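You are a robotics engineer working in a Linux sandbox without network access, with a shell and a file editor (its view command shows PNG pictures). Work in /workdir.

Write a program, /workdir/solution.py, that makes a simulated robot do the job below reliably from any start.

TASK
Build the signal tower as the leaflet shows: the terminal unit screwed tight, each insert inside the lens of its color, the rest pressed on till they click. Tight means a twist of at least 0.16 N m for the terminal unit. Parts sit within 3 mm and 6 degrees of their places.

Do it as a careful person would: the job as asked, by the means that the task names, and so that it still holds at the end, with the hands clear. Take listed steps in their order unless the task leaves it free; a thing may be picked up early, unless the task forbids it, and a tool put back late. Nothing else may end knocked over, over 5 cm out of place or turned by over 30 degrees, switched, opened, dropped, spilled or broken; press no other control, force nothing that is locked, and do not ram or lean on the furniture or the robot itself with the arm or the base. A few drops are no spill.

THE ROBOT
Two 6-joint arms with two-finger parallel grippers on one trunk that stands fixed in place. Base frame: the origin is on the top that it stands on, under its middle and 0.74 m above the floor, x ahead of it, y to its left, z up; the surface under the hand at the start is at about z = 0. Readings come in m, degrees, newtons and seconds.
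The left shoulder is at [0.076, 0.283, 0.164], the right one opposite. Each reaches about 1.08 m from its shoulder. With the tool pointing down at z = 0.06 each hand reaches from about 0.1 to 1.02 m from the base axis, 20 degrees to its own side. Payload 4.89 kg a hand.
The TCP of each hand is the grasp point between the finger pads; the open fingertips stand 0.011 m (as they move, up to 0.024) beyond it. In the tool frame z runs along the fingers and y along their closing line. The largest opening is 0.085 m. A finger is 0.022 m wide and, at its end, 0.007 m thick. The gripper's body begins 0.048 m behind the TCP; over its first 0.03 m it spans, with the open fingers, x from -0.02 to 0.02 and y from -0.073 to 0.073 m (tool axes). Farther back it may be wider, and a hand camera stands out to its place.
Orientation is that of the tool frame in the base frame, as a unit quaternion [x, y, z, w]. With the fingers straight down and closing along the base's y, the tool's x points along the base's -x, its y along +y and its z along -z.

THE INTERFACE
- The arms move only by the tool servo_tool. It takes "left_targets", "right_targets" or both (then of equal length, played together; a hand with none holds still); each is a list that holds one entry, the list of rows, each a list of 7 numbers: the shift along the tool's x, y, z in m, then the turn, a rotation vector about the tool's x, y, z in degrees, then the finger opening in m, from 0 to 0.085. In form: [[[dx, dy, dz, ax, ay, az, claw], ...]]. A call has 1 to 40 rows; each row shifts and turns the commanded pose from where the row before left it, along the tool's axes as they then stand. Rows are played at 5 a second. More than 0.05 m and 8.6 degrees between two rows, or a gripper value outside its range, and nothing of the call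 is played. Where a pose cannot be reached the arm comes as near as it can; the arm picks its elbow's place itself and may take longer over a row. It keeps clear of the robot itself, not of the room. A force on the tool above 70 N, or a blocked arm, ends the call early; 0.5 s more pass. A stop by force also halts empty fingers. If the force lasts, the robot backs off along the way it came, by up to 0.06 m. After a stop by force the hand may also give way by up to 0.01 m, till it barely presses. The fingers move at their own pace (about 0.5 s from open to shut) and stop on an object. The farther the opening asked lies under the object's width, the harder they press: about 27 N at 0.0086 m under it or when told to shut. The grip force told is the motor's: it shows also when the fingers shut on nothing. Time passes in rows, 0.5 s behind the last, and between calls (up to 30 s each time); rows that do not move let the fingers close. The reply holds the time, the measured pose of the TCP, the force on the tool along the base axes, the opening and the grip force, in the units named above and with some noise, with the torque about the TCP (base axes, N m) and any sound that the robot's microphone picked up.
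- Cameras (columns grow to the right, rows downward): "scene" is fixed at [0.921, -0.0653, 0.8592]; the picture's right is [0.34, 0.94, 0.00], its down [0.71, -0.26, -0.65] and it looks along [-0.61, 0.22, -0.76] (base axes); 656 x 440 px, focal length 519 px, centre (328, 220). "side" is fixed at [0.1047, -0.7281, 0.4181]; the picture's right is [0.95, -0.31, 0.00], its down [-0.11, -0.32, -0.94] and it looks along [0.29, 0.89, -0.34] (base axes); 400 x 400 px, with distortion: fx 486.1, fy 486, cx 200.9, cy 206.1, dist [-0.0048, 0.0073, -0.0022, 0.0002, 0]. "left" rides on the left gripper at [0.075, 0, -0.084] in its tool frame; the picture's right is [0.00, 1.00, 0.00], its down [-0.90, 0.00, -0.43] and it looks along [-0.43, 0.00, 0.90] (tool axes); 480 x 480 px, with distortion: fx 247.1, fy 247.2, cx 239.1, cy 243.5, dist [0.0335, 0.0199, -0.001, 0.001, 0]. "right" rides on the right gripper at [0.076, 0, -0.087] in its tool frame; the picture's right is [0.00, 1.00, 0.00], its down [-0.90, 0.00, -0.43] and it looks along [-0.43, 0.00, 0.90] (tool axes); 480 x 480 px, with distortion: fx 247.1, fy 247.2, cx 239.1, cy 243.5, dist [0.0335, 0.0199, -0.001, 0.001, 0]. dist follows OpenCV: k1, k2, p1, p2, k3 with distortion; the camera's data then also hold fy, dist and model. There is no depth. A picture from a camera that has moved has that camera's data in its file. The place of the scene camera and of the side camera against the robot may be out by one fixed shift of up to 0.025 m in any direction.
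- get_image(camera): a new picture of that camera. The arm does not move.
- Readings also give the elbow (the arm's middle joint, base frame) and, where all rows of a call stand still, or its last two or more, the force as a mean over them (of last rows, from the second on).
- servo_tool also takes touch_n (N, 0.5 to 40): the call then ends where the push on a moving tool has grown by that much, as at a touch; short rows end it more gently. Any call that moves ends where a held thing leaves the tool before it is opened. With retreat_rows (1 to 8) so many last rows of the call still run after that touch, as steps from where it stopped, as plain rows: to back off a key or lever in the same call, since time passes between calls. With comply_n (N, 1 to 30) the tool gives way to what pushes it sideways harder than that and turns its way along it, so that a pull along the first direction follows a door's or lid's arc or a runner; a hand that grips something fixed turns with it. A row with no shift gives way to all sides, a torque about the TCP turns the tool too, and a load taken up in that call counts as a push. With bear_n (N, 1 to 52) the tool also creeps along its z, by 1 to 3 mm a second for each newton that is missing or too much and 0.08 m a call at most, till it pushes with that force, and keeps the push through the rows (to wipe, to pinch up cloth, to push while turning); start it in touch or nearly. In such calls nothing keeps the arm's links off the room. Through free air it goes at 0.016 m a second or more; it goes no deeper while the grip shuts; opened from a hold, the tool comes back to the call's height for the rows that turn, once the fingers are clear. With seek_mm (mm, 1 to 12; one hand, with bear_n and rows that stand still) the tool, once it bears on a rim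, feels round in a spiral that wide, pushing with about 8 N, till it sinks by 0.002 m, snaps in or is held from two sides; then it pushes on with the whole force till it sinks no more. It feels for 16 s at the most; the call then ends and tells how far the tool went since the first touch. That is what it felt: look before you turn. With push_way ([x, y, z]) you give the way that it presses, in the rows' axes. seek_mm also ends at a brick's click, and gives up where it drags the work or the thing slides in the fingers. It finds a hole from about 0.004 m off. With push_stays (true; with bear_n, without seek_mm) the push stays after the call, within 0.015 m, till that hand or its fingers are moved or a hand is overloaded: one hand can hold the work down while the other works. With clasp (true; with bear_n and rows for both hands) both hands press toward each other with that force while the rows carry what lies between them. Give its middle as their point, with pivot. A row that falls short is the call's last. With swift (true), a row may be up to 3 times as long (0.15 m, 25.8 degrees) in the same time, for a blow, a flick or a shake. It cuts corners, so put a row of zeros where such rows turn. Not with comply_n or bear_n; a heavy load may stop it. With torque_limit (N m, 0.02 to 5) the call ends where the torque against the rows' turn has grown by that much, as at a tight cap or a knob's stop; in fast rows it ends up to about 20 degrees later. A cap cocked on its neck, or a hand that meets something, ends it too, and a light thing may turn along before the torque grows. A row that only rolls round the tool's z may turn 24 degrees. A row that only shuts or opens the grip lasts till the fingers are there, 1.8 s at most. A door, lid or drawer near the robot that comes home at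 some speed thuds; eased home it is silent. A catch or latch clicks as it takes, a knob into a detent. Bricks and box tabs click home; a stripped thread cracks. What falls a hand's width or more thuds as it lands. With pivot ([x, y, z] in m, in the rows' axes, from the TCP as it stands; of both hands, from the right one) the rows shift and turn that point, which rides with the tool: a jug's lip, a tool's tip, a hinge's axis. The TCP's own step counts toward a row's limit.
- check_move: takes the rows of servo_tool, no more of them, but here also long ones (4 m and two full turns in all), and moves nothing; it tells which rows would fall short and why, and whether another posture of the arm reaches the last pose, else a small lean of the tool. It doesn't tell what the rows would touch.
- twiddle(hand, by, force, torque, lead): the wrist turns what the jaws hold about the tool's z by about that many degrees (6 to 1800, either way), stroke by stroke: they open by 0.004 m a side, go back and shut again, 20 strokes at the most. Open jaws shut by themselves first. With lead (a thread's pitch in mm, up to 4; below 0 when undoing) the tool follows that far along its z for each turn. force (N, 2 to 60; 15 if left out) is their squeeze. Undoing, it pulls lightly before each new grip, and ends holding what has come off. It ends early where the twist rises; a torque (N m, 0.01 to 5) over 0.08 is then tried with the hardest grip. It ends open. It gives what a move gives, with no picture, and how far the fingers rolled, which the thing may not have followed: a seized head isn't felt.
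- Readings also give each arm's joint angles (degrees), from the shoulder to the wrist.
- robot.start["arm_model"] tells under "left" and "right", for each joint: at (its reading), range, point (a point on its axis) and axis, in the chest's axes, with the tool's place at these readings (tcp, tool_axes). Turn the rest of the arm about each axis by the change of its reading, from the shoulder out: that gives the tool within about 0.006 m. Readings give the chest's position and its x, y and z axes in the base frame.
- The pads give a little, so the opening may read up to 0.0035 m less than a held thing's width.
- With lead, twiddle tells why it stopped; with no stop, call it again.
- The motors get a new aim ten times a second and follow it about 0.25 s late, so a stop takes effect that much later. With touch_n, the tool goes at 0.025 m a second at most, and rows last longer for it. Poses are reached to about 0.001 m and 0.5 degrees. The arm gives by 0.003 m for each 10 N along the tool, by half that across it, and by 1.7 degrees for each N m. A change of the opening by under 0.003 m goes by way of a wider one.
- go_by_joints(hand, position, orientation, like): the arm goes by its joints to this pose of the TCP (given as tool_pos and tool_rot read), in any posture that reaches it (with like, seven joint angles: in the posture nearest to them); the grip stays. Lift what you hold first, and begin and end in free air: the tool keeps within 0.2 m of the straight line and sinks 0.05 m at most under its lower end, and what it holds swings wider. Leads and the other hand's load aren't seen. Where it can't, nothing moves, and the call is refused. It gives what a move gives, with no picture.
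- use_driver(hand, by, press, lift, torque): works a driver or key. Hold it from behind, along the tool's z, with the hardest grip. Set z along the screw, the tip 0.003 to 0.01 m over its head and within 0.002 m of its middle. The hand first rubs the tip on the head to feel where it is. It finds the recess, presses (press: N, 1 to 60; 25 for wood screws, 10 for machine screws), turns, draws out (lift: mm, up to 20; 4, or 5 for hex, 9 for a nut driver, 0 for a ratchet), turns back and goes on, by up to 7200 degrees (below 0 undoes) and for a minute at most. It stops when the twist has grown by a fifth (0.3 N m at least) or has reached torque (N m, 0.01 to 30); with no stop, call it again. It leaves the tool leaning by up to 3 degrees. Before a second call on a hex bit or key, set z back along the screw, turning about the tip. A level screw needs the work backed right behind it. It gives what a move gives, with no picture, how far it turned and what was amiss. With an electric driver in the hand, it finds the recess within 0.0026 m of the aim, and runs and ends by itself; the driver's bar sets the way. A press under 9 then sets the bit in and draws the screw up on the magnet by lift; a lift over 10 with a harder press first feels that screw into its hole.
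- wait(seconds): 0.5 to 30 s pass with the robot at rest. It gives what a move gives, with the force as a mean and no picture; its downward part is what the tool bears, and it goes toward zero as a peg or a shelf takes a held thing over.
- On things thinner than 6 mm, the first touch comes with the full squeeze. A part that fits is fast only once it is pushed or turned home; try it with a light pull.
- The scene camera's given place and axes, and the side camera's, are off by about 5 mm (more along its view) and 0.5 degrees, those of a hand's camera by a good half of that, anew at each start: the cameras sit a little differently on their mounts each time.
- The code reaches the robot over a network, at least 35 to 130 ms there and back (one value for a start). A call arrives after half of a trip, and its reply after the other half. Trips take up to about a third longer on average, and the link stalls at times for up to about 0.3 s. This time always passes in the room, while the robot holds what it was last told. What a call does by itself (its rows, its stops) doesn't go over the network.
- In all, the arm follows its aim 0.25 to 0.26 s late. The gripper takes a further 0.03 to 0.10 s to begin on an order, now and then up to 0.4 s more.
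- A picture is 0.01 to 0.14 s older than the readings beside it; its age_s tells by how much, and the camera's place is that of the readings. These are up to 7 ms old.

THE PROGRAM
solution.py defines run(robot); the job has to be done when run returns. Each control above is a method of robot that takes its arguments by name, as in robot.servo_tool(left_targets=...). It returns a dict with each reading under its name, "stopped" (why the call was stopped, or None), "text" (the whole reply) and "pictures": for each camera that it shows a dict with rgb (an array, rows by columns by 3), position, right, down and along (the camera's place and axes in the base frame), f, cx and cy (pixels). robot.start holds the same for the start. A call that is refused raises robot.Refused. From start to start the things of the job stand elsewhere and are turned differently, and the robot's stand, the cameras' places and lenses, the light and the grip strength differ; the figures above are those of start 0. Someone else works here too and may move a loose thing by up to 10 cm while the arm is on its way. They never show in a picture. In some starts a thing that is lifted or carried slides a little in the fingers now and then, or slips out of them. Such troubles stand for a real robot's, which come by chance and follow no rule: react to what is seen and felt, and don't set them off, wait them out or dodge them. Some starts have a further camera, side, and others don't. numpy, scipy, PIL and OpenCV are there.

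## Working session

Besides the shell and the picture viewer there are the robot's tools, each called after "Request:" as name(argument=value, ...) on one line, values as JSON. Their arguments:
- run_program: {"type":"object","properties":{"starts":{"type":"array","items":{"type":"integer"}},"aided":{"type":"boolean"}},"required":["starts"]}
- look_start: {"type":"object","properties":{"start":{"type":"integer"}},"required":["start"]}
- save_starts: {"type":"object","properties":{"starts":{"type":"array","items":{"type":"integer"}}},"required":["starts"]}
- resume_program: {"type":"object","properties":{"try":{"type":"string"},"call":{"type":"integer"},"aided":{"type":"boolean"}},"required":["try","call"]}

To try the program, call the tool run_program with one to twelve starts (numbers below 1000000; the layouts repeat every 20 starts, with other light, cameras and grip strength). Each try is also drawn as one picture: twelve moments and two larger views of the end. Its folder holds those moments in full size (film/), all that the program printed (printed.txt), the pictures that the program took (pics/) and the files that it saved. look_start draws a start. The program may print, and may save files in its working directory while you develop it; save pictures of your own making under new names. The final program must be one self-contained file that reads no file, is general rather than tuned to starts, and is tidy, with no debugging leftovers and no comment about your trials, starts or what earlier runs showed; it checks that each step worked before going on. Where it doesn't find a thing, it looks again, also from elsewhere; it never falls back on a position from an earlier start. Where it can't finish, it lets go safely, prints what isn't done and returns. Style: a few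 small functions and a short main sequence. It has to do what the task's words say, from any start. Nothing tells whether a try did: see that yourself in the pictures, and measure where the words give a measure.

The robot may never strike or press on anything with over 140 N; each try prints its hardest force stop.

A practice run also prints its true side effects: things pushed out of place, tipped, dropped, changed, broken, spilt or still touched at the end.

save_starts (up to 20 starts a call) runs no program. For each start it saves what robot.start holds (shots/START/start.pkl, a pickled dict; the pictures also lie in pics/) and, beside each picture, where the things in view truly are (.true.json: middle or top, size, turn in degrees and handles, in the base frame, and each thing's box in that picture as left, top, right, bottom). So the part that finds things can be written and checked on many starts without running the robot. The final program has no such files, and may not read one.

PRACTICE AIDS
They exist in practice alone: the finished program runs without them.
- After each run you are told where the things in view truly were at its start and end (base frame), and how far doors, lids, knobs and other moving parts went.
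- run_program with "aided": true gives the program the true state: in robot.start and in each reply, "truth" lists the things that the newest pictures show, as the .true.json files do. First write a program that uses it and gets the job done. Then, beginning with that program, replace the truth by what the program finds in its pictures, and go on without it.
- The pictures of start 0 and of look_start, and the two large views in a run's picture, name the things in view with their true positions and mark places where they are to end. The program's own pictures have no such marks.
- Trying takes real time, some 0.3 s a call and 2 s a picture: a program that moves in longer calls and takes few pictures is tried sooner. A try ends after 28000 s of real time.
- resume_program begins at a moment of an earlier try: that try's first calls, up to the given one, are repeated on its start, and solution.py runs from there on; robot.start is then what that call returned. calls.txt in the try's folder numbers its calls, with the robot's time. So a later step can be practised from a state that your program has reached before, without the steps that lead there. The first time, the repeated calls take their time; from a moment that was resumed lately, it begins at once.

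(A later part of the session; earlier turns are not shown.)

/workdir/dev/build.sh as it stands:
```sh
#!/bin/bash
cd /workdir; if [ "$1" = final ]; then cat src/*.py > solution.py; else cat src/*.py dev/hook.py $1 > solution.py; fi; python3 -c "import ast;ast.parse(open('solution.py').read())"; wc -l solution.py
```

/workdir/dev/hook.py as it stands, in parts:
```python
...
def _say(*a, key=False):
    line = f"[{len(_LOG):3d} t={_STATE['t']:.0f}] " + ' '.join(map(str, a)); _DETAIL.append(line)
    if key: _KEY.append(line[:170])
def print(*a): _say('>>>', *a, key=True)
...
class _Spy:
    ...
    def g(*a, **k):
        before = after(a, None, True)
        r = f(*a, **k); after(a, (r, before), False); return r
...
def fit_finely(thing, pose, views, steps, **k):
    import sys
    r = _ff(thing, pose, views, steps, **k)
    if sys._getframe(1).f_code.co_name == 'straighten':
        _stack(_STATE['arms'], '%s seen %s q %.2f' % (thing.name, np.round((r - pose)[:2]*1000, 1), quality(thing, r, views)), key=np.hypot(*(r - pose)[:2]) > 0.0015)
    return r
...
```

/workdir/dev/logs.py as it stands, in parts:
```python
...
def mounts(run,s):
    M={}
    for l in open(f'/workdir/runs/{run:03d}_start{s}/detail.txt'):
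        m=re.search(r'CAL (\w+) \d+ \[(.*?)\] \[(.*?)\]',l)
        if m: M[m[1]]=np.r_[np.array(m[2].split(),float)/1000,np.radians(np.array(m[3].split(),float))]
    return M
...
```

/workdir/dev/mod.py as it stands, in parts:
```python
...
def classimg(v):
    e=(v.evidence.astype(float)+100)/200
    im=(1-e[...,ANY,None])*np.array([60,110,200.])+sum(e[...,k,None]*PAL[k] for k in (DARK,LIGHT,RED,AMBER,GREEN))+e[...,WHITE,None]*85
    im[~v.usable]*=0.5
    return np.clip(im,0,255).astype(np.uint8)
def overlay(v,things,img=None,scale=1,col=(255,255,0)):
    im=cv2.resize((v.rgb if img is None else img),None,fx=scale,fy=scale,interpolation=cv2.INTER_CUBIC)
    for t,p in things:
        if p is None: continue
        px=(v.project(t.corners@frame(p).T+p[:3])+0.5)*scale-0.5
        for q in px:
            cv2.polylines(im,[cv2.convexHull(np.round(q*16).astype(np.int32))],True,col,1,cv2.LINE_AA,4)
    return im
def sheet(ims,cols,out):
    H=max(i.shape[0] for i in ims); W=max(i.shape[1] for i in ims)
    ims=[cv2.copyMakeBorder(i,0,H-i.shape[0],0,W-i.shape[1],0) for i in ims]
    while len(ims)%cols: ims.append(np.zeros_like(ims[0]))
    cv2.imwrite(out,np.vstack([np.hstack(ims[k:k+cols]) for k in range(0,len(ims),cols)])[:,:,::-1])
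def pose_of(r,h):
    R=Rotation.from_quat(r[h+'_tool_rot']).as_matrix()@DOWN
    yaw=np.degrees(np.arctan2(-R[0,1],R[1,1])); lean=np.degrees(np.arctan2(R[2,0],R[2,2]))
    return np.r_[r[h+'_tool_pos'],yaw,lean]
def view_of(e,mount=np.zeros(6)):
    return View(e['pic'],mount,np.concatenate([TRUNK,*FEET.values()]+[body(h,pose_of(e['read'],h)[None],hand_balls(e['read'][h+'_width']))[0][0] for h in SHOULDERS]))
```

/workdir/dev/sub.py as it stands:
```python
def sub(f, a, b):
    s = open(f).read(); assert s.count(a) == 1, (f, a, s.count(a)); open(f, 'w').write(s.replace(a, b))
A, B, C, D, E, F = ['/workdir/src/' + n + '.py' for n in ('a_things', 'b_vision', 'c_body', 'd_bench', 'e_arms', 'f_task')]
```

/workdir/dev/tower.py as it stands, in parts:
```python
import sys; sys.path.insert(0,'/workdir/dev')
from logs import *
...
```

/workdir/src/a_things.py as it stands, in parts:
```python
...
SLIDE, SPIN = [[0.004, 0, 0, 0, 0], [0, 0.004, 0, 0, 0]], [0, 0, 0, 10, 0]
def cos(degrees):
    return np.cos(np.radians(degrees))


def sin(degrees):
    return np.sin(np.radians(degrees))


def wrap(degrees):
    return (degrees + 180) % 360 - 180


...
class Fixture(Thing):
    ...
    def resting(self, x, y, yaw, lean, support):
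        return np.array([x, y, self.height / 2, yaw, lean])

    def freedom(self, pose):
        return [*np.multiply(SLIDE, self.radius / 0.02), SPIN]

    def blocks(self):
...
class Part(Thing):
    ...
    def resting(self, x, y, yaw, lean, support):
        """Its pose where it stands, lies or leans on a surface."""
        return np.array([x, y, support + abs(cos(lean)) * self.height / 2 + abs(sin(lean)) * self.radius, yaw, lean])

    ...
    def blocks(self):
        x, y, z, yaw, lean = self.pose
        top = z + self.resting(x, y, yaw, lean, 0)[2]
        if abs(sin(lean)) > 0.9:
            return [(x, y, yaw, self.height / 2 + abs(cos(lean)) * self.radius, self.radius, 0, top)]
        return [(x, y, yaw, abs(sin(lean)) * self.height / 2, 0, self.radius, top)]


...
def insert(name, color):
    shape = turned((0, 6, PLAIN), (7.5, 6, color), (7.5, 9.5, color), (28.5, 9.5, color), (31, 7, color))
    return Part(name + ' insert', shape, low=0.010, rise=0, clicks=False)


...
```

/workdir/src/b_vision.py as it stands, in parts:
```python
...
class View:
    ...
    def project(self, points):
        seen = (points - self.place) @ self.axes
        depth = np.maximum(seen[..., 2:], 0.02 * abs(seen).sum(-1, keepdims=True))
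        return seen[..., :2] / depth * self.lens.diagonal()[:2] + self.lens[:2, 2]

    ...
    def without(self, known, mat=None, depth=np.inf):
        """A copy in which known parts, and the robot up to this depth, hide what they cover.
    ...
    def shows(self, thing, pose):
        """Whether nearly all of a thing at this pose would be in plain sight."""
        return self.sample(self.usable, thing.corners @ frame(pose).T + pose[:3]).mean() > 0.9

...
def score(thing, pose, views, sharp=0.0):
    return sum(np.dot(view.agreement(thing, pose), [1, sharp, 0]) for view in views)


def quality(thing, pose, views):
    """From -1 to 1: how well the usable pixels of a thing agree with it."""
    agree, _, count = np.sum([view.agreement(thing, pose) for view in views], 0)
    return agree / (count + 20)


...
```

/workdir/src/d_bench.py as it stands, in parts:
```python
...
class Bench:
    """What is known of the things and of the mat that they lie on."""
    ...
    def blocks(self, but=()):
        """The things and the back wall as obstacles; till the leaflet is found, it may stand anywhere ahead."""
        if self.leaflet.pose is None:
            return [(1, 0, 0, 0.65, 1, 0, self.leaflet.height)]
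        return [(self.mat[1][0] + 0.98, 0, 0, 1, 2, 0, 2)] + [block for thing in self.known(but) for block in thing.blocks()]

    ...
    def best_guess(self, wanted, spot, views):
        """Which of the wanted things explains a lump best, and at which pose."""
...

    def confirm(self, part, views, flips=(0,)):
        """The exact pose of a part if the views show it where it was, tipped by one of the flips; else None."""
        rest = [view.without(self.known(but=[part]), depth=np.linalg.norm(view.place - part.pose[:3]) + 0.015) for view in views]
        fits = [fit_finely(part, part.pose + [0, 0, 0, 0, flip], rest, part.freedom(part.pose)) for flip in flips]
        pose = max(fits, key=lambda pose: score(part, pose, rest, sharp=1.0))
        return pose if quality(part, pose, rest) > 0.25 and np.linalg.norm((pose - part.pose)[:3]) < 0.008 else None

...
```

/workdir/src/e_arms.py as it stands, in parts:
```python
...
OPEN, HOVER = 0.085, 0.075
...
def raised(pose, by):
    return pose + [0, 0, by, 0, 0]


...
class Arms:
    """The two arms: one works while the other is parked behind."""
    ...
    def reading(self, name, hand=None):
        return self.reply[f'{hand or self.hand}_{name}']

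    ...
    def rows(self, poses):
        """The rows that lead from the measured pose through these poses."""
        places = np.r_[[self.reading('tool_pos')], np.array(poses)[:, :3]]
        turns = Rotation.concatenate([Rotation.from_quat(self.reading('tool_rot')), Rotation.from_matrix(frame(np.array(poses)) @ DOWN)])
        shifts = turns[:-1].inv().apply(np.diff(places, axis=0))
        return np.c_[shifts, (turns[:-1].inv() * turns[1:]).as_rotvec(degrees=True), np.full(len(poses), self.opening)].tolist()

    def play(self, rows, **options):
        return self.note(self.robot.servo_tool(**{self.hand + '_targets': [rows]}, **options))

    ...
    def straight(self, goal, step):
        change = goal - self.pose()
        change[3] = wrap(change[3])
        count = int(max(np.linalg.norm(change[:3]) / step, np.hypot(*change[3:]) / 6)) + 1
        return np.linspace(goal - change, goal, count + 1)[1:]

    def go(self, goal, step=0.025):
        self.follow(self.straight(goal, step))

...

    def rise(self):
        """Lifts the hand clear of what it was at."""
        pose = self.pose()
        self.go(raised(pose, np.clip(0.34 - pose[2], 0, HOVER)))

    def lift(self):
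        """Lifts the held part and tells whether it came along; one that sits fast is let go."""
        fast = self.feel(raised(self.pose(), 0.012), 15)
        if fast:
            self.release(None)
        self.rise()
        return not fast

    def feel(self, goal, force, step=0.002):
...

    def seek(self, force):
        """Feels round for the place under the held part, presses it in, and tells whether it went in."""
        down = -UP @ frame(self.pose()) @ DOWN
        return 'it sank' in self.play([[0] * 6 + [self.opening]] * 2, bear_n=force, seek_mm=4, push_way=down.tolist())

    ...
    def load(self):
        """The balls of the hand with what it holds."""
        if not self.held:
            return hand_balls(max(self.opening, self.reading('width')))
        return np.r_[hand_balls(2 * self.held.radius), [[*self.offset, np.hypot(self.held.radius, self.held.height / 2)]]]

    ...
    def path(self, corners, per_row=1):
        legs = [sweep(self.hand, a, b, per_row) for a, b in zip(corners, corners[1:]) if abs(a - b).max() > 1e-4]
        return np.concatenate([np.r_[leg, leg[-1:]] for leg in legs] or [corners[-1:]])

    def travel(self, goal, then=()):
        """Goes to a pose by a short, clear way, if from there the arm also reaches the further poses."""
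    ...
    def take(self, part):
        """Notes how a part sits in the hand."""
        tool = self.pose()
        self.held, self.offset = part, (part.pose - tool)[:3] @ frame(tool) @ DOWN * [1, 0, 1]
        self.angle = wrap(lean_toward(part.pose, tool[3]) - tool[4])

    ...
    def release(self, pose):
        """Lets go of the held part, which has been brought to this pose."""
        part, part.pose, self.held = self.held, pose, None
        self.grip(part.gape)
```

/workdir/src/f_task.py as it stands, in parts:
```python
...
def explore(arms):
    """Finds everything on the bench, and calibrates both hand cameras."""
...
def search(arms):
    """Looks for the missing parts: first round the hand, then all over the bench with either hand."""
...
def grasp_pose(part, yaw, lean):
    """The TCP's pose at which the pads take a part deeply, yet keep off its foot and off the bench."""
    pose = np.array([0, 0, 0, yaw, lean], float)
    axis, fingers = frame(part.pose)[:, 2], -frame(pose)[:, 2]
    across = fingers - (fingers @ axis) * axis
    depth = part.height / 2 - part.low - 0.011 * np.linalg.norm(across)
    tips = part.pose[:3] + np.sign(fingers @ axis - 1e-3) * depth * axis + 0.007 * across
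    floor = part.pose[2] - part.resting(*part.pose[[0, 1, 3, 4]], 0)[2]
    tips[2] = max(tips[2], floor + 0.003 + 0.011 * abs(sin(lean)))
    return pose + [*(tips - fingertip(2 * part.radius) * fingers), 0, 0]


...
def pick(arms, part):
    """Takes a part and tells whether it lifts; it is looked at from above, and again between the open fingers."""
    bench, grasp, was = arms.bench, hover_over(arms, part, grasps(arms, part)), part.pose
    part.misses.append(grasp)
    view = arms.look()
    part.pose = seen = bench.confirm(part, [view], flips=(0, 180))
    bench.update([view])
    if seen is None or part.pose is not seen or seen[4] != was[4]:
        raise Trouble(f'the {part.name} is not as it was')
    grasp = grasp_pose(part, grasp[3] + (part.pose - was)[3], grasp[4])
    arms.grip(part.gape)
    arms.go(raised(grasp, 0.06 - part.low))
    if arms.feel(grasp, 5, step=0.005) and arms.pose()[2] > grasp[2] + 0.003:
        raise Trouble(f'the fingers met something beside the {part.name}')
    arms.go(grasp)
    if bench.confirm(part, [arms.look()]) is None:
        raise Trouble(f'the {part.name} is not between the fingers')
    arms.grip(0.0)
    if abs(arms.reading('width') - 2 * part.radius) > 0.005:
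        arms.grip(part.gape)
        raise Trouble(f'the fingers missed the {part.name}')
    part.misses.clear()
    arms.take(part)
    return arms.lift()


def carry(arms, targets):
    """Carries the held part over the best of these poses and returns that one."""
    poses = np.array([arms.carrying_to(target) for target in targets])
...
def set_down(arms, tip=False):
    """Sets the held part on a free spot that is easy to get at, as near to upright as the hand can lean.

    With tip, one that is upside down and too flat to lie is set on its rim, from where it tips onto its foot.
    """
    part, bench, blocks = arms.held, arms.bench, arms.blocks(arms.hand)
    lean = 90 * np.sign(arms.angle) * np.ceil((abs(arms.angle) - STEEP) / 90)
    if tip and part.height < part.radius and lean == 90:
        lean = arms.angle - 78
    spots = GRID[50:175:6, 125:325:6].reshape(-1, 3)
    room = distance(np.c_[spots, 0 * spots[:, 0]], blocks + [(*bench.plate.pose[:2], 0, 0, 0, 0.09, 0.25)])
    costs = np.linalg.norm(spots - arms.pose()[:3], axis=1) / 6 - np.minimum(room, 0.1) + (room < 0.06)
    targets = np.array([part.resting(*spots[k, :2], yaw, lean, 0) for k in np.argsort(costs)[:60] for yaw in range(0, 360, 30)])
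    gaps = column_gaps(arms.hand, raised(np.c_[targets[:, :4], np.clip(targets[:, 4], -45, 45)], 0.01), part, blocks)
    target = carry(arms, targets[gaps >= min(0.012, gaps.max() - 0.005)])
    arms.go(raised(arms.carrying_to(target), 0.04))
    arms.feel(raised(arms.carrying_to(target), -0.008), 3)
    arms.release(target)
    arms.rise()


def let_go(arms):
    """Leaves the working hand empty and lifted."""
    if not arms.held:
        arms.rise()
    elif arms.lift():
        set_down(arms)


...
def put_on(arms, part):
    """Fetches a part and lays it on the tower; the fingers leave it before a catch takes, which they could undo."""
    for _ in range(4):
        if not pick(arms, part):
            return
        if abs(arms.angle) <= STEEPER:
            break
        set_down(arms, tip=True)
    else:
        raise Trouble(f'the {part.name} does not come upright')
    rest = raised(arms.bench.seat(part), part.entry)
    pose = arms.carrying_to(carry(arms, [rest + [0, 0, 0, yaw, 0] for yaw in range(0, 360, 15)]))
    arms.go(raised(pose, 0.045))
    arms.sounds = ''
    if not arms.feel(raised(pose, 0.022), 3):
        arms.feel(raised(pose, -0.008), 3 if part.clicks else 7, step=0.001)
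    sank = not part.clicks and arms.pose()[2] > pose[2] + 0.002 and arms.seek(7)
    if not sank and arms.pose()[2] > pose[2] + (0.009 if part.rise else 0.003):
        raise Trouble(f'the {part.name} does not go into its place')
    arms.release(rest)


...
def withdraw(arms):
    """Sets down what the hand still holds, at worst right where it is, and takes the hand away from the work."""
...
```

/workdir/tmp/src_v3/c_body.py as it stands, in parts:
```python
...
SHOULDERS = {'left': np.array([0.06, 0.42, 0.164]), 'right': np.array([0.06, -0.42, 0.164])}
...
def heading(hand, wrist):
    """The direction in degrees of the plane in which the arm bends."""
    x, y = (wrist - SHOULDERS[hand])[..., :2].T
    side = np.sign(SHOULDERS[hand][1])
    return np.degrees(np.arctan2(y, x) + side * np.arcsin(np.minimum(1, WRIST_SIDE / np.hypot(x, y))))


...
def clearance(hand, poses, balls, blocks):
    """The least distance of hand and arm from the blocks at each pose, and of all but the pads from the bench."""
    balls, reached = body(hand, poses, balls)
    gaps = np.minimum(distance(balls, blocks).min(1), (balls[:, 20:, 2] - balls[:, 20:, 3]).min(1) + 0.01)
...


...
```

```bash
cd /workdir && cat > tmp/j1.py <<'EOF'
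import sys; sys.path.insert(0,'dev')
from mod import *; from logs import *
run,s,a,b=map(int,sys.argv[1:5]); d,P=load(run,s)
for k,(n,kw,r) in enumerate(d['log']):
    if not a<=k+1<=b or n=='get_image': continue
    h=kw.get('hand') or ('left' if 'left_targets' in kw else 'right')
    if n=='check_move': print(k+1,'check',r['text'][:400]); continue
    print(k+1,n[:5],len(kw.get(h+'_targets',[[]])[0]),kw.get('touch_n',''),(pose_of(r,h)*[1000,1000,1000,1,1]).round(),r[h+'_joint angles'],[l[:500] for l in r['text'].split('\n') if 'reach' in l or 'blocked' in l])
EOF
python3 tmp/j1.py 26 12 390 400; python3 tmp/j1.py 26 13 411 420; python3 tmp/j1.py 23 5 166 179
```

```text
391 servo 4  [272. 386. 186. -29. -52.] [-1.2, -5.1, 0.0, 122.3, 68.8, 113.3, -19.5] []
392 check every row is in reach
393 servo 9  [263. 394. 113.  22. -15.] [-30.1, -33.9, 0.0, 145.4, 96.8, 92.3, -7.9] []
395 servo 1  [263. 394. 113.  22. -15.] [-30.0, -33.9, 0.0, 145.4, 96.8, 92.3, -7.9] []
396 servo 14  [262. 392. 101.  76. -15.] [-46.5, -45.2, 0.0, 150.9, 92.6, 82.5, 29.2] ["left hand out of reach, approached as far as the arm can: row 10 (row 10: the arm would meet the robot's body; short by 0.001 m and 3.0 degrees)"]
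397 servo 13 5 [262. 392. 101.  76. -15.] [-46.5, -45.2, 0.0, 150.9, 92.6, 82.6, 29.1] ["left hand out of reach, approached as far as the arm can: row 1 (row 1: the arm would meet the robot's body; short by 0.005 m and 2.0 degrees)"]
398 servo 5  [262. 392. 101.  76. -15.] [-46.5, -45.2, 0.0, 150.9, 92.6, 82.6, 29.1] ["left hand out of reach, approached as far as the arm can: row 1 (row 1: the arm would meet the robot's body; short by 0.012 m and 5.0 degrees)"]
399 servo 3  [262. 392. 101.  76. -15.] [-46.5, -45.2, 0.0, 150.9, 92.6, 82.6, 29.1] ["left hand out of reach, approached as far as the arm can: row 1 (row 1: the arm would meet the robot's body; short by 0.025 m and 0.0 degrees)"]
400 servo 3  [262. 392. 101.  76. -15.] [-46.5, -45.2, 0.0, 150.9, 92.6, 82.6, 29.1] ["left hand out of reach, approached as far as the arm can: row 1 (row 1: the arm would meet the robot's body; short by 0.025 m and 0.0 degrees)"]
411 servo 3  [ 316. -311.  110.   90.  -77.] [35.3, 18.4, 0.0, 124.1, 73.6, 142.7, -17.3] []
412 check every row is in reach
413 servo 24  [ 316. -338.  111.  -89.  -52.] [-51.0, -17.8, 0.0, 145.3, 81.4, 61.2, 25.1] []
415 servo 4  [ 316. -338.  111.  -88.  -53.] [-51.0, -17.8, 0.0, 145.3, 81.4, 61.2, 25.0] ["stopped in row 1 (right hand): the arm was blocked (arm near the robot's body); the commanded pose is now the measured one"]
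416 servo 4  [ 316. -338.  111.  -88.  -52.] [-51.0, -17.8, 0.0, 145.3, 81.5, 61.2, 25.0] ["stopped in row 1 (right hand): the arm was blocked (arm near the robot's body); the commanded pose is now the measured one"]
417 servo 4  [ 316. -338.  111.  -88.  -52.] [-51.0, -17.8, 0.0, 145.3, 81.5, 61.2, 25.0] ["stopped in row 1 (right hand): the arm was blocked (arm near the robot's body); the commanded pose is now the measured one"]
418 servo 3  [ 318. -340.  185.  -89.  -52.] [-50.9, -25.5, 0.0, 136.9, 65.7, 61.2, 25.2] []
419 check every row is in reach
420 servo 14  [ 313. -300.  101.    0.   -0.] [-3.6, -26.7, 0.0, 147.5, 120.6, 89.7, -3.8] []
166 check every row is in reach
167 servo 32  [200. 341. 112.  -0. -30.] [-12.7, -28.9, 0.0, 143.9, 85.7, 96.1, -11.3] []
169 servo 1  [200. 341. 112.  -0. -30.] [-12.8, -28.9, 0.0, 143.9, 85.7, 96.1, -11.3] []
170 servo 2  [199. 339.  86.  -0. -30.] [-11.9, -25.3, 0.0, 146.7, 91.5, 96.2, -10.2] []
171 servo 10 5 [200. 338.  36.  -0. -30.] [-12.2, -17.8, 0.0, 152.1, 104.8, 95.8, -10.7] []
172 servo 1  [200. 339.  36.  -0. -30.] [-12.0, -17.8, 0.0, 152.0, 104.9, 96.1, -10.3] []
174 servo 1  [200. 339.  36.  -0. -30.] [-11.9, -17.8, 0.0, 152.0, 104.9, 96.1, -10.3] []
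175 servo 6 15 [200. 339.  38.  -0. -30.] [-11.9, -18.2, 0.0, 151.9, 104.3, 96.1, -10.3] []
176 servo 3  [200. 339.  38.  -0. -30.] [-11.9, -18.2, 0.0, 151.9, 104.3, 96.1, -10.3] ["left hand out of reach, approached as far as the arm can: row 1 (row 1: the arm would meet the robot's body; short by 0.026 m and 0.0 degrees)"]
177 servo 6 15 [200. 338.  51.  -0. -30.] [-12.2, -20.5, 0.0, 150.6, 100.8, 95.8, -10.8] []
178 servo 3  [201. 340. 125.  -0. -30.] [-12.7, -29.9, 0.0, 142.3, 82.9, 96.0, -11.2] []
179 check every row is in reach
```

```bash
cd /workdir && cat > tmp/v10.py <<'EOF'
import sys; sys.path.insert(0,'dev')
from mod import *; from logs import *
ims=[]; b=Bench(); T=b.parts[7]
for run,s,ks in ((26,12,(120,123,153,156,386,390,394)),(25,18,(150,153,413,418)),(25,3,(184,408))):
  d,P=load(run,s); M=mounts(run,s)
  for k in ks:
    e=min(P,key=lambda e:abs(e['k']-k)); v=view_of(e,M[e['hand']])
    t=[t for t in e['truth'] if t['name']=='buzzer']
    if not t or t[0]['tilt']<170: continue
    c=np.array(t[0]['centre']); v=v.without([],depth=np.linalg.norm(v.place-c)+0.015)
    if not v.shows(T,np.r_[c,0,0]): continue
    p=fit_finely(T,np.r_[c,0,180],[v],SLIDE); g=b.best_guess([T],c[:2]+0.002,[v])[1]
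    print(e['k'],round(quality(T,p,[v]),2),round(score(T,p,[v],1)),g[3:].round(),round(score(T,g,[v],1)))
    px=v.project(c); r=int(0.05*247/np.linalg.norm(v.place-c)*1.0)
    w=np.s_[max(0,int(px[1])-r)*3:(int(px[1])+r)*3,max(0,int(px[0])-r)*3:(int(px[0])+r)*3]
    ims+=[cv2.resize(x[w],(240,240)) for x in (overlay(v,[],None,3),overlay(v,[(T,p)],classimg(v),3))]
sheet(ims,6,'tmp/a.png')
EOF
python3 tmp/v10.py
```

```text
122 0.46 514 [  0. 180.] 510
122 0.46 514 [  0. 180.] 510
386 0.46 2338 [  0. 180.] 2305
390 0.49 2283 [  0. 180.] 2253
394 0.49 2106 [  0. 180.] 2091
408 0.44 4066 [  0. 180.] 4046
```

```bash
cd /workdir && python3 - <<'EOF'
import sys; sys.path.insert(0,'/workdir/dev')
from sub import *
sub(A, '''    def freedom(self, pose):
        return [*SLIDE, SPIN] if pose[4] % 180 else SLIDE
''', '''    def floor(self):
        """The height of what it rests on."""
        x, y, z, yaw, lean = self.pose
        return z - self.resting(x, y, yaw, lean, 0)[2]

    def tipped(self, by):
        """Its pose on the same spot with this much more lean."""
        x, y, _, yaw, lean = self.pose
        return self.resting(x, y, yaw, wrap(lean + by), self.floor())

    def freedom(self, pose):
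        return [*SLIDE, SPIN] if pose[4] % 180 else SLIDE
''')
sub(A, "        top = z + self.resting(x, y, yaw, lean, 0)[2]\n", "        top = 2 * z - self.floor()\n")
sub(D, '''    def confirm(self, part, views, flips=(0,)):
        """The exact pose of a part if the views show it where it was, tipped by one of the flips; else None."""''',
'''    def confirm(self, part, views, tips=(0,)):
        """The exact pose of a part, tipped by one of these angles, if the views show it where it was; else None."""''')
sub(D, '''[fit_finely(part, part.pose + [0, 0, 0, 0, flip], rest, part.freedom(part.pose)) for flip in flips]''',
       '''[fit_finely(part, pose, rest, part.freedom(pose)) for pose in map(part.tipped, tips)]''')
sub(D, "np.linalg.norm((pose - part.pose)[:3]) < 0.008", "np.linalg.norm((pose - part.pose)[:2]) < 0.008")
sub(F, '''    floor = part.pose[2] - part.resting(*part.pose[[0, 1, 3, 4]], 0)[2]
    tips[2] = max(tips[2], floor + 0.003''', '''    tips[2] = max(tips[2], part.floor() + 0.003''')
sub(F, "flips=(0, 180))", "tips=range(0, 360, 90 if was[4] % 180 else 180))")
sub(F, "part.pose is not seen or seen[4] != was[4]:", "part.pose is not seen or abs(wrap(seen - was)[3:]).max() > 12:")
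sub(F, '''    arms.take(part)
    return arms.lift()
''', '''    arms.take(part)
    if arms.feel(raised(arms.pose(), 0.012), 15):
        arms.release(None)
    arms.rise()
    return arms.held is part
''')
sub(F, '''    """Takes a part and tells whether it lifts; it is looked at from above, and again between the open fingers."""''',
'''    """Takes a part, looking at it from above and between the open fingers; tells whether it lifts or sits fast."""''')
sub(F, '''    if not arms.held:
        arms.rise()
    elif arms.lift():
        set_down(arms)
''', '''    arms.rise()
    if arms.held:
        set_down(arms)
''')
sub(F, "    arms.release(target)\n", "    arms.release(None if lean % 90 else target)\n")
sub(F, '''        set_down(arms, tip=True)
''', '''        set_down(arms, tip=True)
        if part.pose is None:
            search(arms)
''')
s = open(E).read()
a, b = s.index('    def rise(self)'), s.index('    def seek(self')
s = s[:a] + '''    def rise(self):
        """Lifts the hand clear of what it was at; an arm that has come too near to itself first unfolds a little."""
        if "robot's body" in self.reply['text']:
            ahead = heading(self.hand, self.pose()[:3])
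            self.feel(self.pose() + [0.012 * cos(ahead), 0.012 * sin(ahead), 0.004, 0, 0], 10)
        pose = self.pose()
        self.go(raised(pose, np.clip(0.34 - pose[2], 0, HOVER)))

    def feel(self, goal, force, step=0.002):
        """Goes slowly toward a pose and tells whether it met something with this force on the way."""
        return 'force' in self.play(self.rows(self.straight(goal, step))[:40], touch_n=force)

''' + s[b:]
open(E, 'w').write(s)
EOF
cat > dev/exp8.py <<'EOF'

def _experiment(robot):
    bench = Bench(); arms = Arms(robot, bench); explore(arms)
    rng = np.random.default_rng(int(_time.time()*1000) % 100000)
    for n in range(10):
        side = np.sign(SHOULDERS[arms.hand][1])
        b = np.radians(rng.uniform(-60, 10)) * side
        z = rng.uniform(0.085, 0.14)
        start = np.array([*(SHOULDERS[arms.hand][:2] + 0.31 * np.array([np.cos(b), np.sin(b)])), z, rng.uniform(-180, 180), rng.choice([0, -15, -30, 15])])
        if clearance(arms.hand, start[None], arms.load(), arms.blocks(arms.hand))[0] < 0.01 or not arms.travel(start): continue
        goal = start - [0.19 * np.cos(b), 0.19 * np.sin(b), 0, 0, 0]
        try:
            arms.go(goal, step=0.02)
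        except Trouble as t:
            _say('stuck', t, np.round(arms.pose(), 3), arms.reading('joint angles'), key=True)
            for k in range(4):
                try:
                    arms.rise(); _say('free after', k + 1, key=True); break
                except Trouble as t: _say('   still', t, key=True)
    withdraw(arms)
EOF
dev/build.sh dev/exp8.py
```

```text
1215 solution.py
```

Request:
run_program(starts=[9,14], aided=true)

```text
start 9: the program ran to its end; ended at 180 s after 86 calls; force stops 0; side effects: none; picture: runs/027_start9/film.png
truly, at the start (base frame, m): led insert middle [0.307, 0.036, 0.01], turned 10.0 degrees; led insert middle [0.381, 0.2, 0.016], turned 155.0 degrees; led insert middle [0.45, 0.083, 0.016], turned 90.0 degrees; terminal unit middle [0.241, -0.109, 0.022], turned -51.0 degrees; lens module middle [0.299, 0.221, 0.026], turned 6.0 degrees; lens module middle [0.381, -0.065, 0.026], turned -77.0 degrees; lens module middle [0.501, -0.095, 0.026], turned -21.0 degrees; buzzer middle [0.511, 0.139, 0.019], turned 101.0 degrees; top cap middle [0.369, -0.24, 0.01], turned 157.0 degrees; leaflet middle [0.565, 0.412, 0.133], turned -89.0 degrees; lamp stand middle [0.33, 0.39, 0.006], turned -90.0 degrees
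truly, at the end (base frame, m): led insert middle [0.307, 0.036, 0.01], turned 10.0 degrees; led insert middle [0.381, 0.2, 0.016], turned 155.0 degrees; led insert middle [0.45, 0.083, 0.016], turned 90.0 degrees; terminal unit middle [0.241, -0.109, 0.022], turned -51.0 degrees; lens module middle [0.299, 0.221, 0.026], turned 6.0 degrees; lens module middle [0.381, -0.065, 0.026], turned -77.0 degrees; lens module middle [0.501, -0.095, 0.026], turned -21.0 degrees; buzzer middle [0.511, 0.139, 0.019], turned 101.0 degrees; top cap middle [0.369, -0.24, 0.01], turned 157.0 degrees
[ 74 t=138] stuck the right arm fell short [  0.221  -0.305   0.085 -54.39   14.805] [12.6, -45.1, 0.0, 158.5, 119.1, 103.7, 66.4]
[ 76 t=142] free after 1
[ 79 t=149] stuck the right arm fell short [ 0.26  -0.416  0.101 99.143 14.905] [-53.5, -45.8, 0.0, 151.0, 92.0, 83.1, -153.3]
[ 81 t=152] free after 1
[ 84 t=156] stuck the right arm fell short [  0.261  -0.452   0.131 123.298  14.906] [-52.4, -38.3, 0.0, 144.1, 90.9, 88.8, -175.8]
[ 85 t=157] free after 1
[ 86 t=180] cpu 70.1

start 14: the program ran to its end; ended at 207 s after 114 calls; force stops 0; side effects: none; picture: runs/027_start14/film.png
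truly, at the start (base frame, m): led insert middle [0.212, -0.027, 0.016], turned 50.0 degrees; led insert middle [0.32, 0.212, 0.016], turned 94.0 degrees; led insert middle [0.482, 0.264, 0.016], turned -19.0 degrees; terminal unit middle [0.397, 0.154, 0.022], turned 145.0 degrees; lens module middle [0.276, -0.361, 0.026], turned 49.0 degrees; lens module middle [0.406, -0.089, 0.026], turned 175.0 degrees; lens module middle [0.399, -0.32, 0.026], turned 36.0 degrees; buzzer middle [0.227, 0.154, 0.019], turned -79.0 degrees; top cap middle [0.241, -0.242, 0.01], turned -116.0 degrees; leaflet middle [0.645, 0.233, 0.133], turned -86.0 degrees; lamp stand middle [0.38, 0.34, 0.006], turned -90.0 degrees
truly, at the end (base frame, m): led insert middle [0.212, -0.027, 0.016], turned 50.0 degrees; led insert middle [0.32, 0.212, 0.016], turned 94.0 degrees; led insert middle [0.482, 0.264, 0.016], turned -19.0 degrees; terminal unit middle [0.397, 0.154, 0.022], turned 145.0 degrees; lens module middle [0.276, -0.361, 0.026], turned 49.0 degrees; lens module middle [0.406, -0.089, 0.026], turned 175.0 degrees; lens module middle [0.399, -0.32, 0.026], turned 36.0 degrees; buzzer middle [0.227, 0.154, 0.019], turned -79.0 degrees; top cap middle [0.241, -0.242, 0.01], turned -116.0 degrees
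[ 74 t=140] stuck the right arm fell short [  0.25   -0.287   0.114 -14.246  15.048] [6.1, -50.6, 0.0, 157.0, 120.5, 95.2, 19.8]
[ 76 t=143] free after 1
[ 79 t=148] stuck the right arm fell short [  0.233  -0.303   0.091 -76.926  -0.304] [-6.2, -47.9, 0.0, 155.1, 107.4, 89.7, 70.7]
[ 81 t=152] free after 1
[ 84 t=156] stuck the right arm fell short [  0.271  -0.362   0.101 -11.82    0.012] [-22.3, -44.7, 0.0, 153.0, 108.3, 90.1, -10.5]
[ 86 t=159] free after 1
[ 89 t=166] stuck the right arm fell short [ 0.253 -0.373  0.088 99.406 -0.013] [-29.0, -52.2, 0.0, 156.1, 104.2, 89.9, -128.5]
[ 91 t=169] free after 1
[ 94 t=173] stuck the right arm fell short [  0.186  -0.25    0.095 110.936  -0.124] [14.1, -47.4, 0.0, 154.4, 107.3, 90.1, -96.8]
[ 96 t=176] free after 1
[ 99 t=182] stuck the right arm fell short [ 0.249 -0.358  0.1   26.599  0.197] [-24.1, -52.6, 0.0, 154.4, 102.1, 90.0, -50.7]
[101 t=185] free after 1
[104 t=190] stuck the right arm fell short [  0.195  -0.318   0.11   95.929 -14.789] [11.5, -48.9, 0.0, 153.1, 102.4, 104.7, -84.2]
[106 t=194] free after 1
[109 t=198] stuck the right arm fell short [  0.262  -0.372   0.114 118.084 -29.946] [7.7, -42.0, 0.0, 158.6, 128.2, 117.9, -113.3]
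[111 t=201] free after 1
[114 t=207] cpu 52.5
```

```bash
cd /workdir && dev/build.sh; cp -r src tmp/src_v4
```

```text
1195 solution.py
```

Request:
run_program(starts=[100,101,102,103,104,105,106,107,108,109], aided=true)

```text
start 100: the program ran to its end; ended at 564 s after 299 calls; force stops 0; side effects: none; picture: runs/028_start100/film.png
truly, at the start (base frame, m): led insert middle [0.435, 0.139, 0.016], turned 86.0 degrees; led insert middle [0.392, 0.283, 0.016], turned -23.0 degrees; led insert middle [0.345, 0.268, 0.016], turned -13.0 degrees; terminal unit middle [0.137, 0.122, 0.022], turned -35.0 degrees; lens module middle [0.434, -0.265, 0.026], turned -169.0 degrees; lens module middle [0.338, -0.165, 0.026], turned 75.0 degrees; lens module middle [0.412, 0.212, 0.026], turned 38.0 degrees; buzzer middle [0.265, 0.322, 0.019], turned -108.0 degrees; top cap middle [0.323, 0.027, 0.01], turned -7.0 degrees; leaflet middle [0.569, 0.498, 0.133], turned -78.0 degrees; lamp stand middle [0.38, 0.44, 0.006], turned -90.0 degrees
truly, at the end (base frame, m): led insert middle [0.311, 0.15, 0.082], turned 100.0 degrees; led insert middle [0.31, 0.15, 0.126], turned -22.0 degrees; led insert middle [0.31, 0.15, 0.17], turned -13.0 degrees; terminal unit middle [0.31, 0.15, 0.052], turned -18.0 degrees; lens module middle [0.31, 0.15, 0.092], turned -125.0 degrees; lens module middle [0.31, 0.15, 0.136], turned 105.0 degrees; lens module middle [0.31, 0.15, 0.18], turned 39.0 degrees; buzzer middle [0.31, 0.15, 0.217], turned -121.0 degrees; top cap middle [0.31, 0.15, 0.238], turned 8.0 degrees
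[296 t=559] >>> The signal tower is built.
[299 t=564] cpu 86.4

start 101: the program ran to its end; ended at 590 s after 307 calls; force stops 0; side effects: none; picture: runs/028_start101/film.png
truly, at the start (base frame, m): led insert middle [0.262, -0.115, 0.016], turned -2.0 degrees; led insert middle [0.257, 0.269, 0.016], turned -162.0 degrees; led insert middle [0.019, 0.251, 0.016], turned 77.0 degrees; terminal unit middle [0.307, 0.091, 0.022], turned 112.0 degrees; lens module middle [0.174, -0.097, 0.026], turned -168.0 degrees; lens module middle [0.307, -0.17, 0.026], turned -4.0 degrees; lens module middle [0.216, -0.406, 0.026], turned 8.0 degrees; buzzer middle [0.138, 0.154, 0.019], turned -29.0 degrees; top cap middle [0.496, -0.172, 0.01], turned -175.0 degrees; leaflet middle [0.478, 0.32, 0.133], turned -90.0 degrees
truly, at the end (base frame, m): led insert middle [0.261, 0.0, 0.082], turned 14.0 degrees; led insert middle [0.26, 0.0, 0.17], turned 49.0 degrees; terminal unit middle [0.26, 0.0, 0.052], turned 117.0 degrees; lens module middle [0.26, 0.0, 0.092], turned -168.0 degrees; lens module middle [0.26, 0.0, 0.136], turned 26.0 degrees; lens module middle [0.26, 0.0, 0.18], turned 113.0 degrees; buzzer middle [0.26, 0.0, 0.217], turned -30.0 degrees; top cap middle [0.26, 0.0, 0.238], turned -175.0 degrees; leaflet middle [0.478, 0.32, 0.133], turned -90.0 degrees; lamp stand middle [0.33, 0.29, 0.006], turned -90.0 degrees
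[304 t=586] >>> The signal tower is built.
[307 t=590] cpu 91.1

start 102: the program ran to its end; ended at 653 s after 329 calls; force stops 0; side effects: none; picture: runs/028_start102/film.png
truly, at the start (base frame, m): led insert middle [0.412, 0.259, 0.016], turned 92.0 degrees; led insert middle [0.229, 0.345, 0.016], turned -141.0 degrees; led insert middle [0.248, 0.048, 0.016], turned -134.0 degrees; terminal unit middle [0.389, -0.01, 0.022], turned 57.0 degrees; lens module middle [0.399, -0.314, 0.026], turned -89.0 degrees; lens module middle [0.158, -0.124, 0.026], turned -55.0 degrees; lens module middle [0.163, -0.229, 0.026], turned 68.0 degrees; buzzer middle [0.067, 0.225, 0.019], turned 80.0 degrees; top cap middle [0.316, -0.269, 0.01], turned -89.0 degrees; leaflet middle [0.582, 0.124, 0.133], turned -96.0 degrees; lamp stand middle [0.33, 0.24, 0.006], turned -90.0 degrees
truly, at the end (base frame, m): led insert middle [0.26, -0.05, 0.082], turned 77.0 degrees; led insert middle [0.26, -0.05, 0.126], turned -168.0 degrees; led insert middle [0.26, -0.05, 0.17], turned -150.0 degrees; terminal unit middle [0.26, -0.05, 0.052], turned 29.0 degrees; lens module middle [0.26, -0.05, 0.092], turned -45.0 degrees; lens module middle [0.26, -0.05, 0.136], turned -55.0 degrees; lens module middle [0.26, -0.05, 0.18], turned 86.0 degrees; buzzer middle [0.26, -0.05, 0.217], turned 54.0 degrees; top cap middle [0.26, -0.05, 0.238], turned -37.0 degrees
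[240 t=501] >>> the red lens does not go into its place; trying again
[241 t=502] SETDOWN red lens left
[326 t=650] >>> The signal tower is built.
[329 t=653] cpu 97.9

start 103: the program ran to its end; ended at 619 s after 340 calls; force stops 0; side effects: none; picture: runs/028_start103/film.png
truly, at the start (base frame, m): led insert middle [0.324, 0.145, 0.016], turned -176.0 degrees; led insert middle [0.226, -0.024, 0.016], turned 20.0 degrees; led insert middle [0.435, -0.024, 0.016], turned 9.0 degrees; terminal unit middle [0.352, -0.152, 0.022], turned -8.0 degrees; lens module middle [0.476, -0.187, 0.026], turned 46.0 degrees; lens module middle [0.439, -0.395, 0.026], turned -172.0 degrees; lens module middle [0.364, 0.076, 0.026], turned 2.0 degrees; buzzer middle [0.181, 0.233, 0.019], turned 32.0 degrees; top cap middle [0.074, -0.194, 0.01], turned -178.0 degrees; leaflet middle [0.609, 0.286, 0.133], turned -92.0 degrees; lamp stand middle [0.38, 0.24, 0.006], turned -90.0 degrees
truly, at the end (base frame, m): led insert middle [0.31, -0.05, 0.082], turned 168.0 degrees; led insert middle [0.31, -0.05, 0.126], turned 4.0 degrees; led insert middle [0.31, -0.05, 0.17], turned 6.0 degrees; terminal unit middle [0.31, -0.05, 0.052], turned 25.0 degrees; lens module middle [0.31, -0.05, 0.092], turned 76.0 degrees; lens module middle [0.31, -0.05, 0.136], turned -112.0 degrees; lens module middle [0.31, -0.05, 0.18], turned 2.0 degrees; buzzer middle [0.127, 0.31, 0.019], turned 49.0 degrees; top cap middle [0.074, -0.194, 0.01], turned -178.0 degrees; lamp stand middle [0.38, 0.24, 0.006], turned -90.0 degrees
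[260 t=506] >>> the buzzer slipped out of the fingers; trying again
[261 t=507] SEARCH  right
[279 t=543] >>> the left arm fell short; trying again
[294 t=562] >>> the left arm fell short; trying again
[296 t=566] SEARCH  left
[311 t=581] >>> the left arm fell short; trying again
[313 t=583] >>> the left arm fell short; trying again
[315 t=586] >>> the left arm fell short; trying again
[317 t=589] >>> the left arm fell short; trying again
[319 t=592] >>> the left arm fell short; trying again
[321 t=594] >>> the left arm fell short; trying again
[323 t=597] >>> the left arm fell short; trying again
[325 t=600] >>> the left arm fell short; trying again
[327 t=602] >>> the left arm fell short; trying again
[329 t=605] >>> the left arm fell short; trying again
[331 t=608] >>> the left arm fell short; trying again
[333 t=611] >>> the left arm fell short; trying again
[333 t=611] >>> Stopped: the buzzer could not be fitted. Not fitted: buzzer, top cap.
[335 t=614] >>> the left arm fell short
[337 t=616] >>> the left arm fell short
[340 t=619] >>> the left arm fell short
[340 t=619] cpu 97.7

start 104: the program ran to its end; ended at 643 s after 327 calls; force stops 0; side effects: none; picture: runs/028_start104/film.png
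truly, at the start (base frame, m): led insert middle [0.236, 0.052, 0.016], turned -176.0 degrees; led insert middle [0.431, 0.243, 0.016], turned 96.0 degrees; led insert middle [0.253, 0.226, 0.016], turned 95.0 degrees; terminal unit middle [0.35, 0.072, 0.022], turned -14.0 degrees; lens module middle [0.3, -0.3, 0.026], turned -170.0 degrees; lens module middle [0.187, -0.099, 0.026], turned 38.0 degrees; lens module middle [0.366, -0.185, 0.026], turned 2.0 degrees; buzzer middle [0.15, 0.144, 0.019], turned -89.0 degrees; top cap middle [0.466, -0.225, 0.01], turned 113.0 degrees; leaflet middle [0.584, 0.199, 0.133], turned -86.0 degrees; lamp stand middle [0.38, 0.24, 0.006], turned -90.0 degrees
truly, at the end (base frame, m): led insert middle [0.31, -0.05, 0.082], turned 169.0 degrees; led insert middle [0.31, -0.05, 0.126], turned 85.0 degrees; led insert middle [0.309, -0.05, 0.17], turned 65.0 degrees; terminal unit middle [0.31, -0.05, 0.052], turned -52.0 degrees; lens module middle [0.31, -0.05, 0.092], turned -124.0 degrees; lens module middle [0.31, -0.05, 0.136], turned 34.0 degrees; lens module middle [0.31, -0.05, 0.18], turned 17.0 degrees; buzzer middle [0.31, -0.05, 0.217], turned -88.0 degrees; top cap middle [0.31, -0.05, 0.238], turned 117.0 degrees; leaflet middle [0.584, 0.199, 0.133], turned -86.0 degrees; lamp stand middle [0.38, 0.24, 0.006], turned -90.0 degrees
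[140 t=334] >>> the green lens does not go into its place; trying again
[141 t=335] SETDOWN green lens right
[324 t=639] >>> The signal tower is built.
[327 t=643] cpu 99.2

start 105: the program ran to its end; ended at 663 s after 328 calls; force stops 0; side effects: none; picture: runs/028_start105/film.png
truly, at the start (base frame, m): led insert middle [0.229, 0.103, 0.016], turned 45.0 degrees; led insert middle [0.191, 0.339, 0.016], turned -136.0 degrees; led insert middle [0.224, 0.419, 0.016], turned 34.0 degrees; terminal unit middle [0.154, 0.215, 0.022], turned -113.0 degrees; lens module middle [0.356, -0.31, 0.026], turned -148.0 degrees; lens module middle [0.057, -0.097, 0.026], turned 153.0 degrees; lens module middle [0.284, -0.146, 0.026], turned -70.0 degrees; buzzer middle [0.111, 0.032, 0.019], turned 76.0 degrees; top cap middle [0.136, -0.31, 0.01], turned -107.0 degrees; leaflet middle [0.539, 0.169, 0.133], turned -81.0 degrees; lamp stand middle [0.28, 0.29, 0.006], turned -90.0 degrees
truly, at the end (base frame, m): led insert middle [0.21, -0.001, 0.082], turned 45.0 degrees; led insert middle [0.21, 0.0, 0.126], turned 148.0 degrees; led insert middle [0.214, -0.001, 0.171], turned -76.0 degrees; terminal unit middle [0.21, 0.0, 0.052], turned -98.0 degrees; lens module middle [0.21, 0.0, 0.092], turned -87.0 degrees; lens module middle [0.21, 0.0, 0.136], turned 138.0 degrees; lens module middle [0.21, 0.0, 0.18], turned -70.0 degrees; buzzer middle [0.21, 0.0, 0.217], turned 89.0 degrees; top cap middle [0.21, 0.0, 0.238], turned -46.0 degrees
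[294 t=602] >>> the top cap is not between the fingers; trying again
[325 t=658] >>> The signal tower is built.
[328 t=663] cpu 97.8

start 106: the program ran to its end; ended at 574 s after 315 calls; force stops 0; side effects: none; picture: runs/028_start106/film.png
truly, at the start (base frame, m): led insert middle [0.088, 0.197, 0.016], turned 100.0 degrees; led insert middle [0.195, 0.13, 0.016], turned -62.0 degrees; led insert middle [0.366, 0.07, 0.016], turned -111.0 degrees; terminal unit middle [0.269, -0.051, 0.022], turned -93.0 degrees; lens module middle [0.168, -0.016, 0.026], turned 72.0 degrees; lens module middle [0.347, -0.2, 0.026], turned 43.0 degrees; lens module middle [0.427, -0.033, 0.026], turned 166.0 degrees; buzzer middle [0.253, 0.263, 0.019], turned 109.0 degrees; top cap middle [0.167, -0.111, 0.01], turned 71.0 degrees; leaflet middle [0.571, 0.334, 0.133], turned -74.0 degrees; lamp stand middle [0.33, 0.34, 0.006], turned -90.0 degrees
truly, at the end (base frame, m): led insert middle [0.26, 0.05, 0.082], turned 70.0 degrees; led insert middle [0.26, 0.05, 0.126], turned -78.0 degrees; led insert middle [0.26, 0.05, 0.17], turned -115.0 degrees; terminal unit middle [0.26, 0.05, 0.052], turned -46.0 degrees; lens module middle [0.26, 0.05, 0.092], turned 72.0 degrees; lens module middle [0.26, 0.05, 0.136], turned 73.0 degrees; lens module middle [0.26, 0.05, 0.18], turned -179.0 degrees; buzzer middle [0.261, 0.05, 0.217], turned 94.0 degrees; top cap middle [0.261, 0.05, 0.238], turned 71.0 degrees
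[272 t=515] STACK buzzer seen [-1.8  2.1] q 0.90 (-1.2,2.0,217|1) [0, 1, 1, 1, 1]
[312 t=569] >>> The signal tower is built.
[315 t=574] cpu 93.4

start 107: the program ran to its end; ended at 593 s after 309 calls; force stops 0; side effects: none; picture: runs/028_start107/film.png
truly, at the start (base frame, m): led insert middle [0.264, 0.149, 0.016], turned 69.0 degrees; led insert middle [0.179, 0.335, 0.016], turned 35.0 degrees; led insert middle [0.31, 0.181, 0.016], turned 137.0 degrees; terminal unit middle [0.437, 0.007, 0.022], turned 88.0 degrees; lens module middle [0.358, -0.147, 0.026], turned -42.0 degrees; lens module middle [0.164, -0.026, 0.026], turned 62.0 degrees; lens module middle [0.277, -0.311, 0.026], turned 37.0 degrees; buzzer middle [0.466, 0.133, 0.019], turned -106.0 degrees; top cap middle [0.461, -0.072, 0.01], turned -114.0 degrees; leaflet middle [0.66, 0.31, 0.133], turned -93.0 degrees; lamp stand middle [0.38, 0.34, 0.006], turned -90.0 degrees
truly, at the end (base frame, m): led insert middle [0.311, 0.05, 0.082], turned 54.0 degrees; led insert middle [0.31, 0.05, 0.126], turned -26.0 degrees; led insert middle [0.31, 0.05, 0.17], turned 124.0 degrees; terminal unit middle [0.31, 0.05, 0.052], turned 120.0 degrees; lens module middle [0.31, 0.05, 0.092], turned -12.0 degrees; lens module middle [0.31, 0.05, 0.136], turned 77.0 degrees; lens module middle [0.31, 0.05, 0.18], turned 68.0 degrees; buzzer middle [0.31, 0.05, 0.217], turned -121.0 degrees; top cap middle [0.31, 0.05, 0.238], turned -99.0 degrees
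[306 t=589] >>> The signal tower is built.
[309 t=593] cpu 89.5

start 108: the program ran to its end; ended at 626 s after 309 calls; force stops 0; side effects: none; picture: runs/028_start108/film.png
truly, at the start (base frame, m): led insert middle [0.025, 0.269, 0.016], turned -28.0 degrees; led insert middle [0.172, 0.145, 0.016], turned 29.0 degrees; led insert middle [0.328, 0.082, 0.016], turned -131.0 degrees; terminal unit middle [0.104, -0.101, 0.022], turned -38.0 degrees; lens module middle [0.125, -0.247, 0.026], turned 65.0 degrees; lens module middle [0.449, -0.236, 0.026], turned -11.0 degrees; lens module middle [0.272, -0.138, 0.026], turned 36.0 degrees; buzzer middle [0.316, 0.459, 0.019], turned 132.0 degrees; top cap middle [0.346, -0.43, 0.01], turned 150.0 degrees; leaflet middle [0.552, 0.304, 0.133], turned -80.0 degrees; lamp stand middle [0.33, 0.29, 0.006], turned -90.0 degrees
truly, at the end (base frame, m): led insert middle [0.26, 0.0, 0.082], turned -58.0 degrees; led insert middle [0.26, 0.0, 0.126], turned 28.0 degrees; led insert middle [0.26, 0.001, 0.17], turned -145.0 degrees; terminal unit middle [0.26, 0.0, 0.052], turned -8.0 degrees; lens module middle [0.26, 0.0, 0.092], turned 94.0 degrees; lens module middle [0.26, 0.0, 0.136], turned -11.0 degrees; lens module middle [0.26, 0.0, 0.18], turned 51.0 degrees; buzzer middle [0.26, 0.0, 0.217], turned 117.0 degrees; top cap middle [0.26, 0.0, 0.238], turned -135.0 degrees
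[306 t=622] >>> The signal tower is built.
[309 t=626] cpu 86.6

start 109: the program ran to its end; ended at 566 s after 300 calls; force stops 0; side effects: none; picture: runs/028_start109/film.png
truly, at the start (base frame, m): led insert middle [0.307, 0.036, 0.01], turned 10.0 degrees; led insert middle [0.38, 0.201, 0.016], turned 155.0 degrees; led insert middle [0.45, 0.083, 0.016], turned 90.0 degrees; terminal unit middle [0.241, -0.109, 0.022], turned -51.0 degrees; lens module middle [0.299, 0.221, 0.026], turned 6.0 degrees; lens module middle [0.381, -0.064, 0.026], turned -77.0 degrees; lens module middle [0.501, -0.095, 0.026], turned -21.0 degrees; buzzer middle [0.511, 0.139, 0.019], turned 101.0 degrees; top cap middle [0.369, -0.24, 0.01], turned 157.0 degrees; leaflet middle [0.565, 0.412, 0.133], turned -89.0 degrees; lamp stand middle [0.33, 0.39, 0.006], turned -90.0 degrees
truly, at the end (base frame, m): led insert middle [0.259, 0.1, 0.082], turned 61.0 degrees; led insert middle [0.26, 0.1, 0.126], turned 155.0 degrees; led insert middle [0.26, 0.1, 0.17], turned 105.0 degrees; terminal unit middle [0.26, 0.1, 0.052], turned -4.0 degrees; lens module middle [0.26, 0.1, 0.092], turned 6.0 degrees; lens module middle [0.26, 0.1, 0.136], turned -47.0 degrees; lens module middle [0.26, 0.1, 0.18], turned 10.0 degrees; buzzer middle [0.26, 0.1, 0.217], turned 115.0 degrees; top cap middle [0.26, 0.1, 0.238], turned -162.0 degrees
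[297 t=561] >>> The signal tower is built.
[300 t=566] cpu 88.6
```

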